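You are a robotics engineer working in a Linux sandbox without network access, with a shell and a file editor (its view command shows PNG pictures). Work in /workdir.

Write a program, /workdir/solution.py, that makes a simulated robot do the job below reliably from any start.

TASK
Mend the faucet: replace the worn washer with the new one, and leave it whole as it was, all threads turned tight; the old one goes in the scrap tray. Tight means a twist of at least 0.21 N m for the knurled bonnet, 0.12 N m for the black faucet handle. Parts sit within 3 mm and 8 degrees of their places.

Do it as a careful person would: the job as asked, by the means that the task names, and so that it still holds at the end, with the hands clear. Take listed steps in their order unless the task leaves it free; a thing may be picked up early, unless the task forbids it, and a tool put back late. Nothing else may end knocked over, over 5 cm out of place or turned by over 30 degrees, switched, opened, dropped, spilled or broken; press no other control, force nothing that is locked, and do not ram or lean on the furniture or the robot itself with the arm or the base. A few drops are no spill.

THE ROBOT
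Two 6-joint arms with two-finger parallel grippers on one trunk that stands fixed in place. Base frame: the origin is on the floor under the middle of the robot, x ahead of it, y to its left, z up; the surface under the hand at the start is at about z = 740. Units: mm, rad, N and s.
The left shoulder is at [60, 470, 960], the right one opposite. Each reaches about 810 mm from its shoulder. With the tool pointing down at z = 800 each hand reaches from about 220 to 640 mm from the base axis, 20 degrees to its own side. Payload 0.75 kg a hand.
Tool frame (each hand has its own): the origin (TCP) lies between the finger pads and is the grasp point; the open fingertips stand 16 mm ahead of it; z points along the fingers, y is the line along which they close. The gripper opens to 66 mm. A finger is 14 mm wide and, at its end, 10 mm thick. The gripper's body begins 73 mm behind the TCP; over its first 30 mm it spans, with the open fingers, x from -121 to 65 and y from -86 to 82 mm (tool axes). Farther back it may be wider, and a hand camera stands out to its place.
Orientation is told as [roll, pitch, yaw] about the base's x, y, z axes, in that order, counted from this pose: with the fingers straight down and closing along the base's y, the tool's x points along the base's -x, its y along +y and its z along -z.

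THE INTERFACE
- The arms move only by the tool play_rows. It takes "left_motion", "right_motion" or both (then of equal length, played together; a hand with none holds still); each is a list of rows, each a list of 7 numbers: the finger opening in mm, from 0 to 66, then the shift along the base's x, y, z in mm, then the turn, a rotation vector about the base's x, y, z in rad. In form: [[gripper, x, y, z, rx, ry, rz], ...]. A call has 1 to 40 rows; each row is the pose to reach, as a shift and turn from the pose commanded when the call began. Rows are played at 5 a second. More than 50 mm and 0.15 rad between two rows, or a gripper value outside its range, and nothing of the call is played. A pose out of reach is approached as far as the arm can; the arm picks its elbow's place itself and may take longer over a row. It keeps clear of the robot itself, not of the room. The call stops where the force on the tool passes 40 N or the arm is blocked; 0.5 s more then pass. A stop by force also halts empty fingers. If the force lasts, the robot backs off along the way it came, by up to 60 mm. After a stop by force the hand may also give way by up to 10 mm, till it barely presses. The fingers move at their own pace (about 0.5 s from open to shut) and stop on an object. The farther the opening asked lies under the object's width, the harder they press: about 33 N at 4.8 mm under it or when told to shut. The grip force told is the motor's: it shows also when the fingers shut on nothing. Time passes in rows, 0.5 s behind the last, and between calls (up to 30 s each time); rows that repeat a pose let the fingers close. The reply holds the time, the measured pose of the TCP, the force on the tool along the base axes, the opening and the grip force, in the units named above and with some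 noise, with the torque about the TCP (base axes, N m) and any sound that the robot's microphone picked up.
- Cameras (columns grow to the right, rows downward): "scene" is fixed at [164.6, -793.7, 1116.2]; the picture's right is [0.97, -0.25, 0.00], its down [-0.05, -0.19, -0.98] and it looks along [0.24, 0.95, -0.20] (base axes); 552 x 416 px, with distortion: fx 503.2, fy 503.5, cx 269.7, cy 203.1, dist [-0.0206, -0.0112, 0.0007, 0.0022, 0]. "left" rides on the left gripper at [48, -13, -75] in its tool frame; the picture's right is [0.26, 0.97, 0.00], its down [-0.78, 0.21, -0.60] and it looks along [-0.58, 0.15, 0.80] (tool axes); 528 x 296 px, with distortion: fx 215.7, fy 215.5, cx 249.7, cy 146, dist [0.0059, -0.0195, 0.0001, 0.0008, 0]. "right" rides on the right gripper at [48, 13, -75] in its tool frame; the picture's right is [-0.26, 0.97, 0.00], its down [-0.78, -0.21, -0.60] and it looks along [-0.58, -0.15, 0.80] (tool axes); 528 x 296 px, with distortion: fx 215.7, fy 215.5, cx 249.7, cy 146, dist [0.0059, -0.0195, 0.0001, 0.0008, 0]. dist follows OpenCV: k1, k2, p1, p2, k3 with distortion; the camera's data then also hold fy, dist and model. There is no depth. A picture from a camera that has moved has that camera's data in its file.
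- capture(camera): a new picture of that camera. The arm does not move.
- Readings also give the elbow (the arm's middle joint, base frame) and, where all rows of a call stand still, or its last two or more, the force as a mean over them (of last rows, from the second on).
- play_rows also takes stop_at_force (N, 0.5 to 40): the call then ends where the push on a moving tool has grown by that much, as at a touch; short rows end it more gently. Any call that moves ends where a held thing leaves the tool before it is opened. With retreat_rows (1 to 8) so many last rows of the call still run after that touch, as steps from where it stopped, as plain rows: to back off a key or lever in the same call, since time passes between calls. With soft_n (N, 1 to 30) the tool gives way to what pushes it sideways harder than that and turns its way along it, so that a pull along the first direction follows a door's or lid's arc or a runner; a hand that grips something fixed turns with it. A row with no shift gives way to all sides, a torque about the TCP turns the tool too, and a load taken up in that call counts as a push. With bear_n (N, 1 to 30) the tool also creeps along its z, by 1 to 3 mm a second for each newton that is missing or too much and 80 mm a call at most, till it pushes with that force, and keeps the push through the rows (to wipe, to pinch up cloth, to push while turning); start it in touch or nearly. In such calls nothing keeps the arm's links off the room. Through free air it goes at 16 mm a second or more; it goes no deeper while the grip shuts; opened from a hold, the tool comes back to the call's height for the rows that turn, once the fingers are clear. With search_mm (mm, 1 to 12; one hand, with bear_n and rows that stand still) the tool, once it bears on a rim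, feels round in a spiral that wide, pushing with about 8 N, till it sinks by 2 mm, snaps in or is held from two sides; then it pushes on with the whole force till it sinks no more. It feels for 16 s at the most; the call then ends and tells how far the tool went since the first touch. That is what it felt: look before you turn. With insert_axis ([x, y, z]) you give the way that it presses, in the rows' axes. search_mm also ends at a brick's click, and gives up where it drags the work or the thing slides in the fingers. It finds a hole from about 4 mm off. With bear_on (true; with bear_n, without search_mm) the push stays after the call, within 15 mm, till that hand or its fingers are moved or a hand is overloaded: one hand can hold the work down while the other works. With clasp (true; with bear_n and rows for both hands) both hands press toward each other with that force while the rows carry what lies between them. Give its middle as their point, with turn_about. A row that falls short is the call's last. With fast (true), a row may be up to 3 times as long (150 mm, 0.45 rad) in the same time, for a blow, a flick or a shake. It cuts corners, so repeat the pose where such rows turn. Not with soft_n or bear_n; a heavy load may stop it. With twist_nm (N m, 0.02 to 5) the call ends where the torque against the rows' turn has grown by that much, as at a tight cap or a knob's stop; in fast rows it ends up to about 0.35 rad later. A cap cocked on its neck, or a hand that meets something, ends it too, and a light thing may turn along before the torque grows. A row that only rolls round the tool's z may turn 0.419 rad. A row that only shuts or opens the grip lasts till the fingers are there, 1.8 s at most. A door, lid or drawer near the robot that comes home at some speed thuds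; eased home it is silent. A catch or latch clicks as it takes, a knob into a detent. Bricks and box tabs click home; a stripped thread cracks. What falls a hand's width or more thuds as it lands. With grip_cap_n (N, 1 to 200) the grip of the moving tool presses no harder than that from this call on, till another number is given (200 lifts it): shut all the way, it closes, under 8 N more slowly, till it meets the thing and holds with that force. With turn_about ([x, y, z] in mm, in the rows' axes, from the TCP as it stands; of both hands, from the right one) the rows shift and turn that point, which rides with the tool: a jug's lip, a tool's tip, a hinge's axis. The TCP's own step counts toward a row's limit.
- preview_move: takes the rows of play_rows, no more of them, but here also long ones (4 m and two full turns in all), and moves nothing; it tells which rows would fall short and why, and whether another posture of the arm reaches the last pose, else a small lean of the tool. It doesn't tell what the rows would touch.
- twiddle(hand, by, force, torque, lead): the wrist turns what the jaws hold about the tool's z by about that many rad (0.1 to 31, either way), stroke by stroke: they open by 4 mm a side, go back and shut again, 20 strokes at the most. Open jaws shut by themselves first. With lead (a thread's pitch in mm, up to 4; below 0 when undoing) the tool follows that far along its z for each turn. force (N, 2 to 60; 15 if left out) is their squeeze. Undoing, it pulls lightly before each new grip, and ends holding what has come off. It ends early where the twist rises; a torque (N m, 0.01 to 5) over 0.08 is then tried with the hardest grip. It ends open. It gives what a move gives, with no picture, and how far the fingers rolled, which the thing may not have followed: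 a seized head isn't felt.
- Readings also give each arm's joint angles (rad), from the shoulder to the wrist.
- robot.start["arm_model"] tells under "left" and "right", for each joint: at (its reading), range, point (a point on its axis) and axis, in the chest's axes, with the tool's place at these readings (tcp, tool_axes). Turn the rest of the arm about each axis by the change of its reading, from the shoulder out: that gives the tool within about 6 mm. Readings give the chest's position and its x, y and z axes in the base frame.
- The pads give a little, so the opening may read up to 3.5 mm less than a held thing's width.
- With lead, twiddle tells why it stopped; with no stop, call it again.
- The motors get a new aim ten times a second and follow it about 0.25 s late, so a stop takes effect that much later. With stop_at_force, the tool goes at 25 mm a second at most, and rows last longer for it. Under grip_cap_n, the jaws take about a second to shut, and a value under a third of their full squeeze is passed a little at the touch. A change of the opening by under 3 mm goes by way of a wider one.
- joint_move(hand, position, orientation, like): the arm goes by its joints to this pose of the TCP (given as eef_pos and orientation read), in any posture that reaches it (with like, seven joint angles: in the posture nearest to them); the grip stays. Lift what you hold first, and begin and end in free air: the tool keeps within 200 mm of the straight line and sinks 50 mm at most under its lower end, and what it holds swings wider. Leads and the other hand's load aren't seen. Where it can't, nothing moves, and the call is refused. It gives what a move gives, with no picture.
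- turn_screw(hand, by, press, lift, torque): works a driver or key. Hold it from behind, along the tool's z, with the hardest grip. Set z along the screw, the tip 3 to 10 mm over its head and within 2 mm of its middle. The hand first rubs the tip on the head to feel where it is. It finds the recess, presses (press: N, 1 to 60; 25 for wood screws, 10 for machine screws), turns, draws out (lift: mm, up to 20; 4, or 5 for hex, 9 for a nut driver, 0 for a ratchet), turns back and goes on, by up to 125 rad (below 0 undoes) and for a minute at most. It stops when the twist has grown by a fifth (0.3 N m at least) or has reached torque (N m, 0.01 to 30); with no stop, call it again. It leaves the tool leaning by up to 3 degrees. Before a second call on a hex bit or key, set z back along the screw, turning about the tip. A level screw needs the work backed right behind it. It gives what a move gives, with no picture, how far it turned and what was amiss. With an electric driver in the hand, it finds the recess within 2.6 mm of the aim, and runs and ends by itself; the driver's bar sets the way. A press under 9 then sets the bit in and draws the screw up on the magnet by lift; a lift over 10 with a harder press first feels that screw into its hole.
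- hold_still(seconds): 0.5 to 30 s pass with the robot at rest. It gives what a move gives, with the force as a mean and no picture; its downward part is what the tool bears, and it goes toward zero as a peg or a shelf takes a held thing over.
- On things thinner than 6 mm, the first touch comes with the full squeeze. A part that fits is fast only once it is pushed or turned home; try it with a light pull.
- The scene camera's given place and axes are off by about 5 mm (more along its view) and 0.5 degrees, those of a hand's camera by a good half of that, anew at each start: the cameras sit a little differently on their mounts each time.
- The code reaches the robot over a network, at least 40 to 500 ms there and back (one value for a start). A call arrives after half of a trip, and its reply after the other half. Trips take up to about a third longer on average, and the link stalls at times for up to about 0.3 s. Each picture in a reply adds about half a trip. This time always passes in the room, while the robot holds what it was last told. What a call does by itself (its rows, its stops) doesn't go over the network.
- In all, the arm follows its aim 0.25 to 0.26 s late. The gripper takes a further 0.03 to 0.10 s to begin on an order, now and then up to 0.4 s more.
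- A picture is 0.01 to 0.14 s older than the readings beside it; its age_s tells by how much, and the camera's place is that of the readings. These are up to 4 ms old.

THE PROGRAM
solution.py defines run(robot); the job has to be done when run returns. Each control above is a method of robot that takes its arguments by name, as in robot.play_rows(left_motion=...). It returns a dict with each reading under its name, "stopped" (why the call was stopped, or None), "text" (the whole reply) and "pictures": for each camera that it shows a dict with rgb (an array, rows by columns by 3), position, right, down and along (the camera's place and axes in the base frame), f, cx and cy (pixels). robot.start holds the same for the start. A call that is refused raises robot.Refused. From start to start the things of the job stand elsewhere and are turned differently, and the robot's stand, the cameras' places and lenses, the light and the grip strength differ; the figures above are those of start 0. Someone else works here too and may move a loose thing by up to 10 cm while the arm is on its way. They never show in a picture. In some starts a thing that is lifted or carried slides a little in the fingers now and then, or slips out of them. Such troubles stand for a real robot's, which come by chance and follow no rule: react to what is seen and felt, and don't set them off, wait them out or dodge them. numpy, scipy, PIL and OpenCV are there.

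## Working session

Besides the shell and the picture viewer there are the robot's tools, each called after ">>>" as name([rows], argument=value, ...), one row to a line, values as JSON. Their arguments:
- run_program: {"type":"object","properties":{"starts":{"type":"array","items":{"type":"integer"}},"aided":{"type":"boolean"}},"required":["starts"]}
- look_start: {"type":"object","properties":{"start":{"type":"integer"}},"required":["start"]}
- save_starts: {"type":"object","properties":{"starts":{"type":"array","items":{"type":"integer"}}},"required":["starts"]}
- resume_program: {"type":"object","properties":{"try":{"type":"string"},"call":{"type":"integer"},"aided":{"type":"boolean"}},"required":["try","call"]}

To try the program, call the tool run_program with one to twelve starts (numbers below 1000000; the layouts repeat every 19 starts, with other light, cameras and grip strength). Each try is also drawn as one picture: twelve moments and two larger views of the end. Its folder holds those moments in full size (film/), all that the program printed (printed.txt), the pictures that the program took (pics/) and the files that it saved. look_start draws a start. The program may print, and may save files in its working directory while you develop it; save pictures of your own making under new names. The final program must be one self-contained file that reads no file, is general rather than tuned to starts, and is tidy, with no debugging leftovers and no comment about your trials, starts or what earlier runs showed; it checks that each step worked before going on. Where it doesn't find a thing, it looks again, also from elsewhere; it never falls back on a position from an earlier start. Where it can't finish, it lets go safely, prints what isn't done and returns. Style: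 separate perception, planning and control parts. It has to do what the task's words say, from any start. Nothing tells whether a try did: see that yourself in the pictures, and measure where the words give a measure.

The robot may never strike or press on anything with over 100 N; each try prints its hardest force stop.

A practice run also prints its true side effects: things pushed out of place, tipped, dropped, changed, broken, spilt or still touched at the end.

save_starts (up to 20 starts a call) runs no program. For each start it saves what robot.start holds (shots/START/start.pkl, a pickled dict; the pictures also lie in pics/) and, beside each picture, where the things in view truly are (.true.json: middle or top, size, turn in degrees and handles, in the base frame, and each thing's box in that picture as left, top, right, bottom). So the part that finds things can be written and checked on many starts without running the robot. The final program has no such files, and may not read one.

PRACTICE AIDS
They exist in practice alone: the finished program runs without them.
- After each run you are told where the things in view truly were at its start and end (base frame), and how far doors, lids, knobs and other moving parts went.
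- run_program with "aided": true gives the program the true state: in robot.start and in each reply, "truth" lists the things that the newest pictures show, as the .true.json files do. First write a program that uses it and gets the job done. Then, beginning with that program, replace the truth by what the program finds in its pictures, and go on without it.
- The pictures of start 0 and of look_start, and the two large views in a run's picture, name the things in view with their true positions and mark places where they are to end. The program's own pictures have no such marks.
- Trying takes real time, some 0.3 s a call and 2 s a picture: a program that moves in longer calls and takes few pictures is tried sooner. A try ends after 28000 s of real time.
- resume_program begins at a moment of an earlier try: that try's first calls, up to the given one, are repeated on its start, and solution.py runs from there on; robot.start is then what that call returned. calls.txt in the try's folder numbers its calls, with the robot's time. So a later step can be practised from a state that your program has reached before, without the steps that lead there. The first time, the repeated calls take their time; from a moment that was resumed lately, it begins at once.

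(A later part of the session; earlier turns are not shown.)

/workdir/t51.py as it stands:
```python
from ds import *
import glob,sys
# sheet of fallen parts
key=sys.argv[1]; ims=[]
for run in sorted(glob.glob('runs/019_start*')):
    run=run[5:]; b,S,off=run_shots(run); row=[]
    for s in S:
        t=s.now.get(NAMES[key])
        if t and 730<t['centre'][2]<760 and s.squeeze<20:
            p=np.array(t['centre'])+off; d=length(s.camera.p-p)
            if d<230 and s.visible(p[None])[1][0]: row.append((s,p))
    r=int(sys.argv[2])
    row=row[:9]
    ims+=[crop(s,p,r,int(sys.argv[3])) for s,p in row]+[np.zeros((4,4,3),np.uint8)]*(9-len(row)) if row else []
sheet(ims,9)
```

View /workdir/v/m.png

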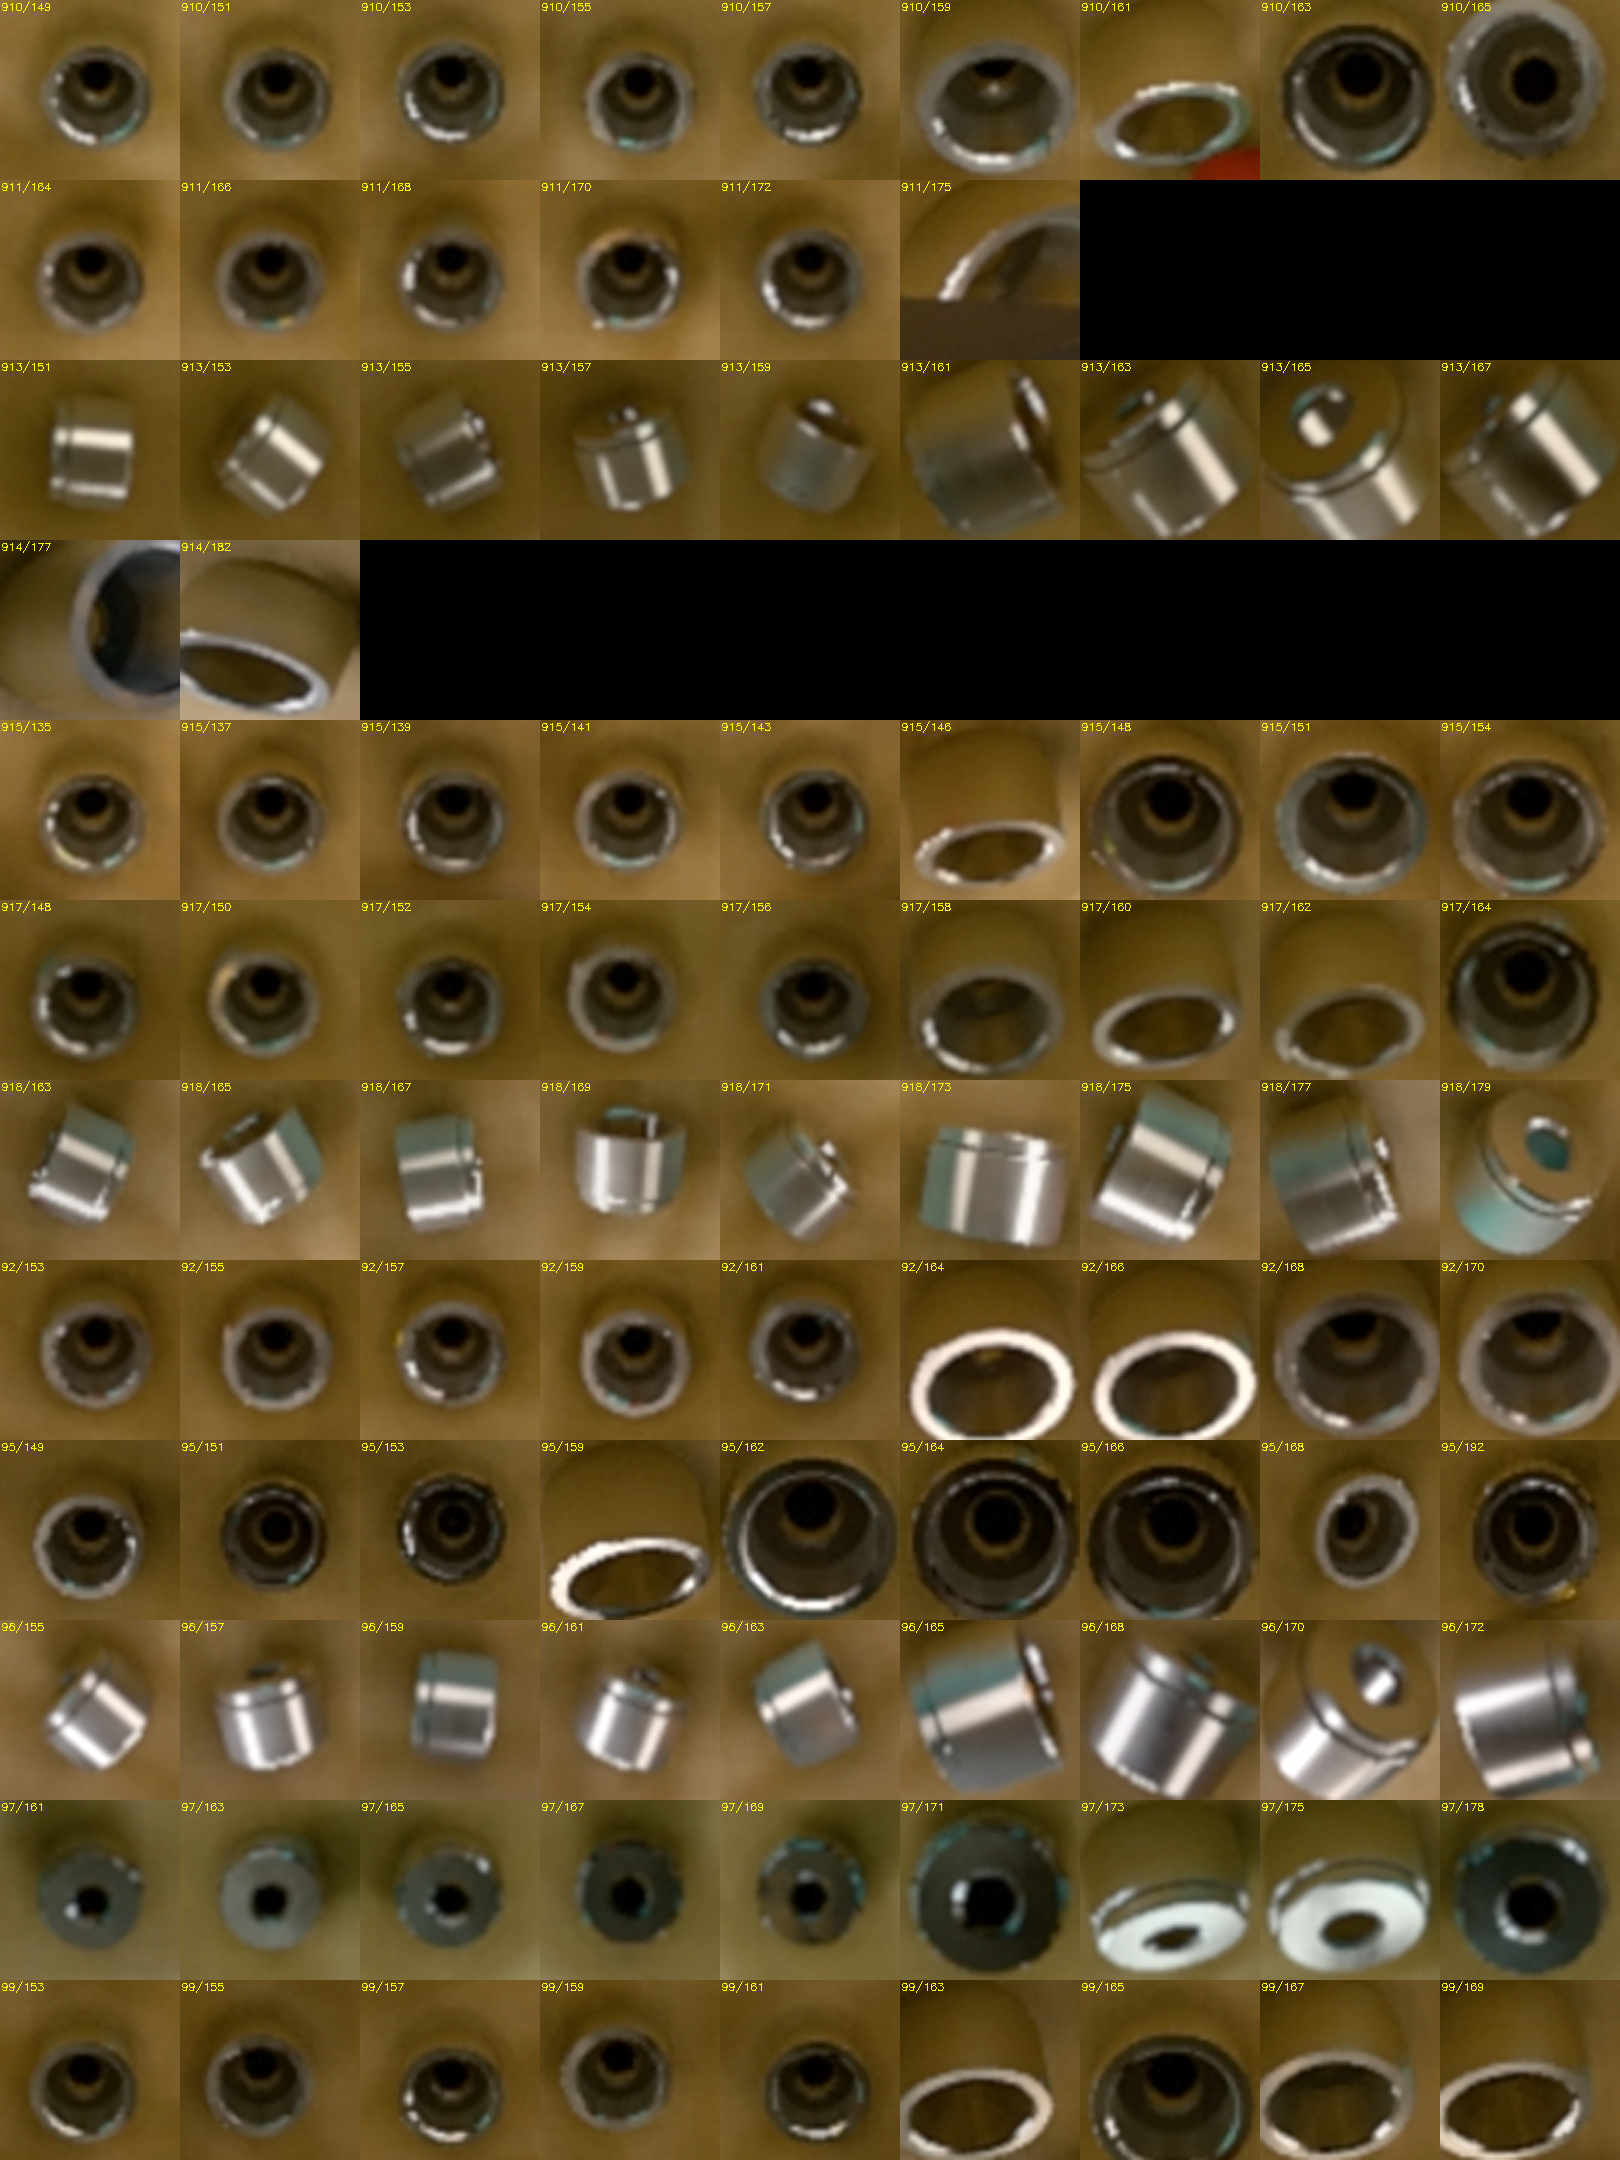

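```bash
cd /workdir && sed -i 's/sheet(ims,9)/sheet(ims[:int(sys.argv[4])*9],9)/' t51.py && OMP_NUM_THREADS=1 python t51.py handle 85 1 7
```

```text
(no output)
```

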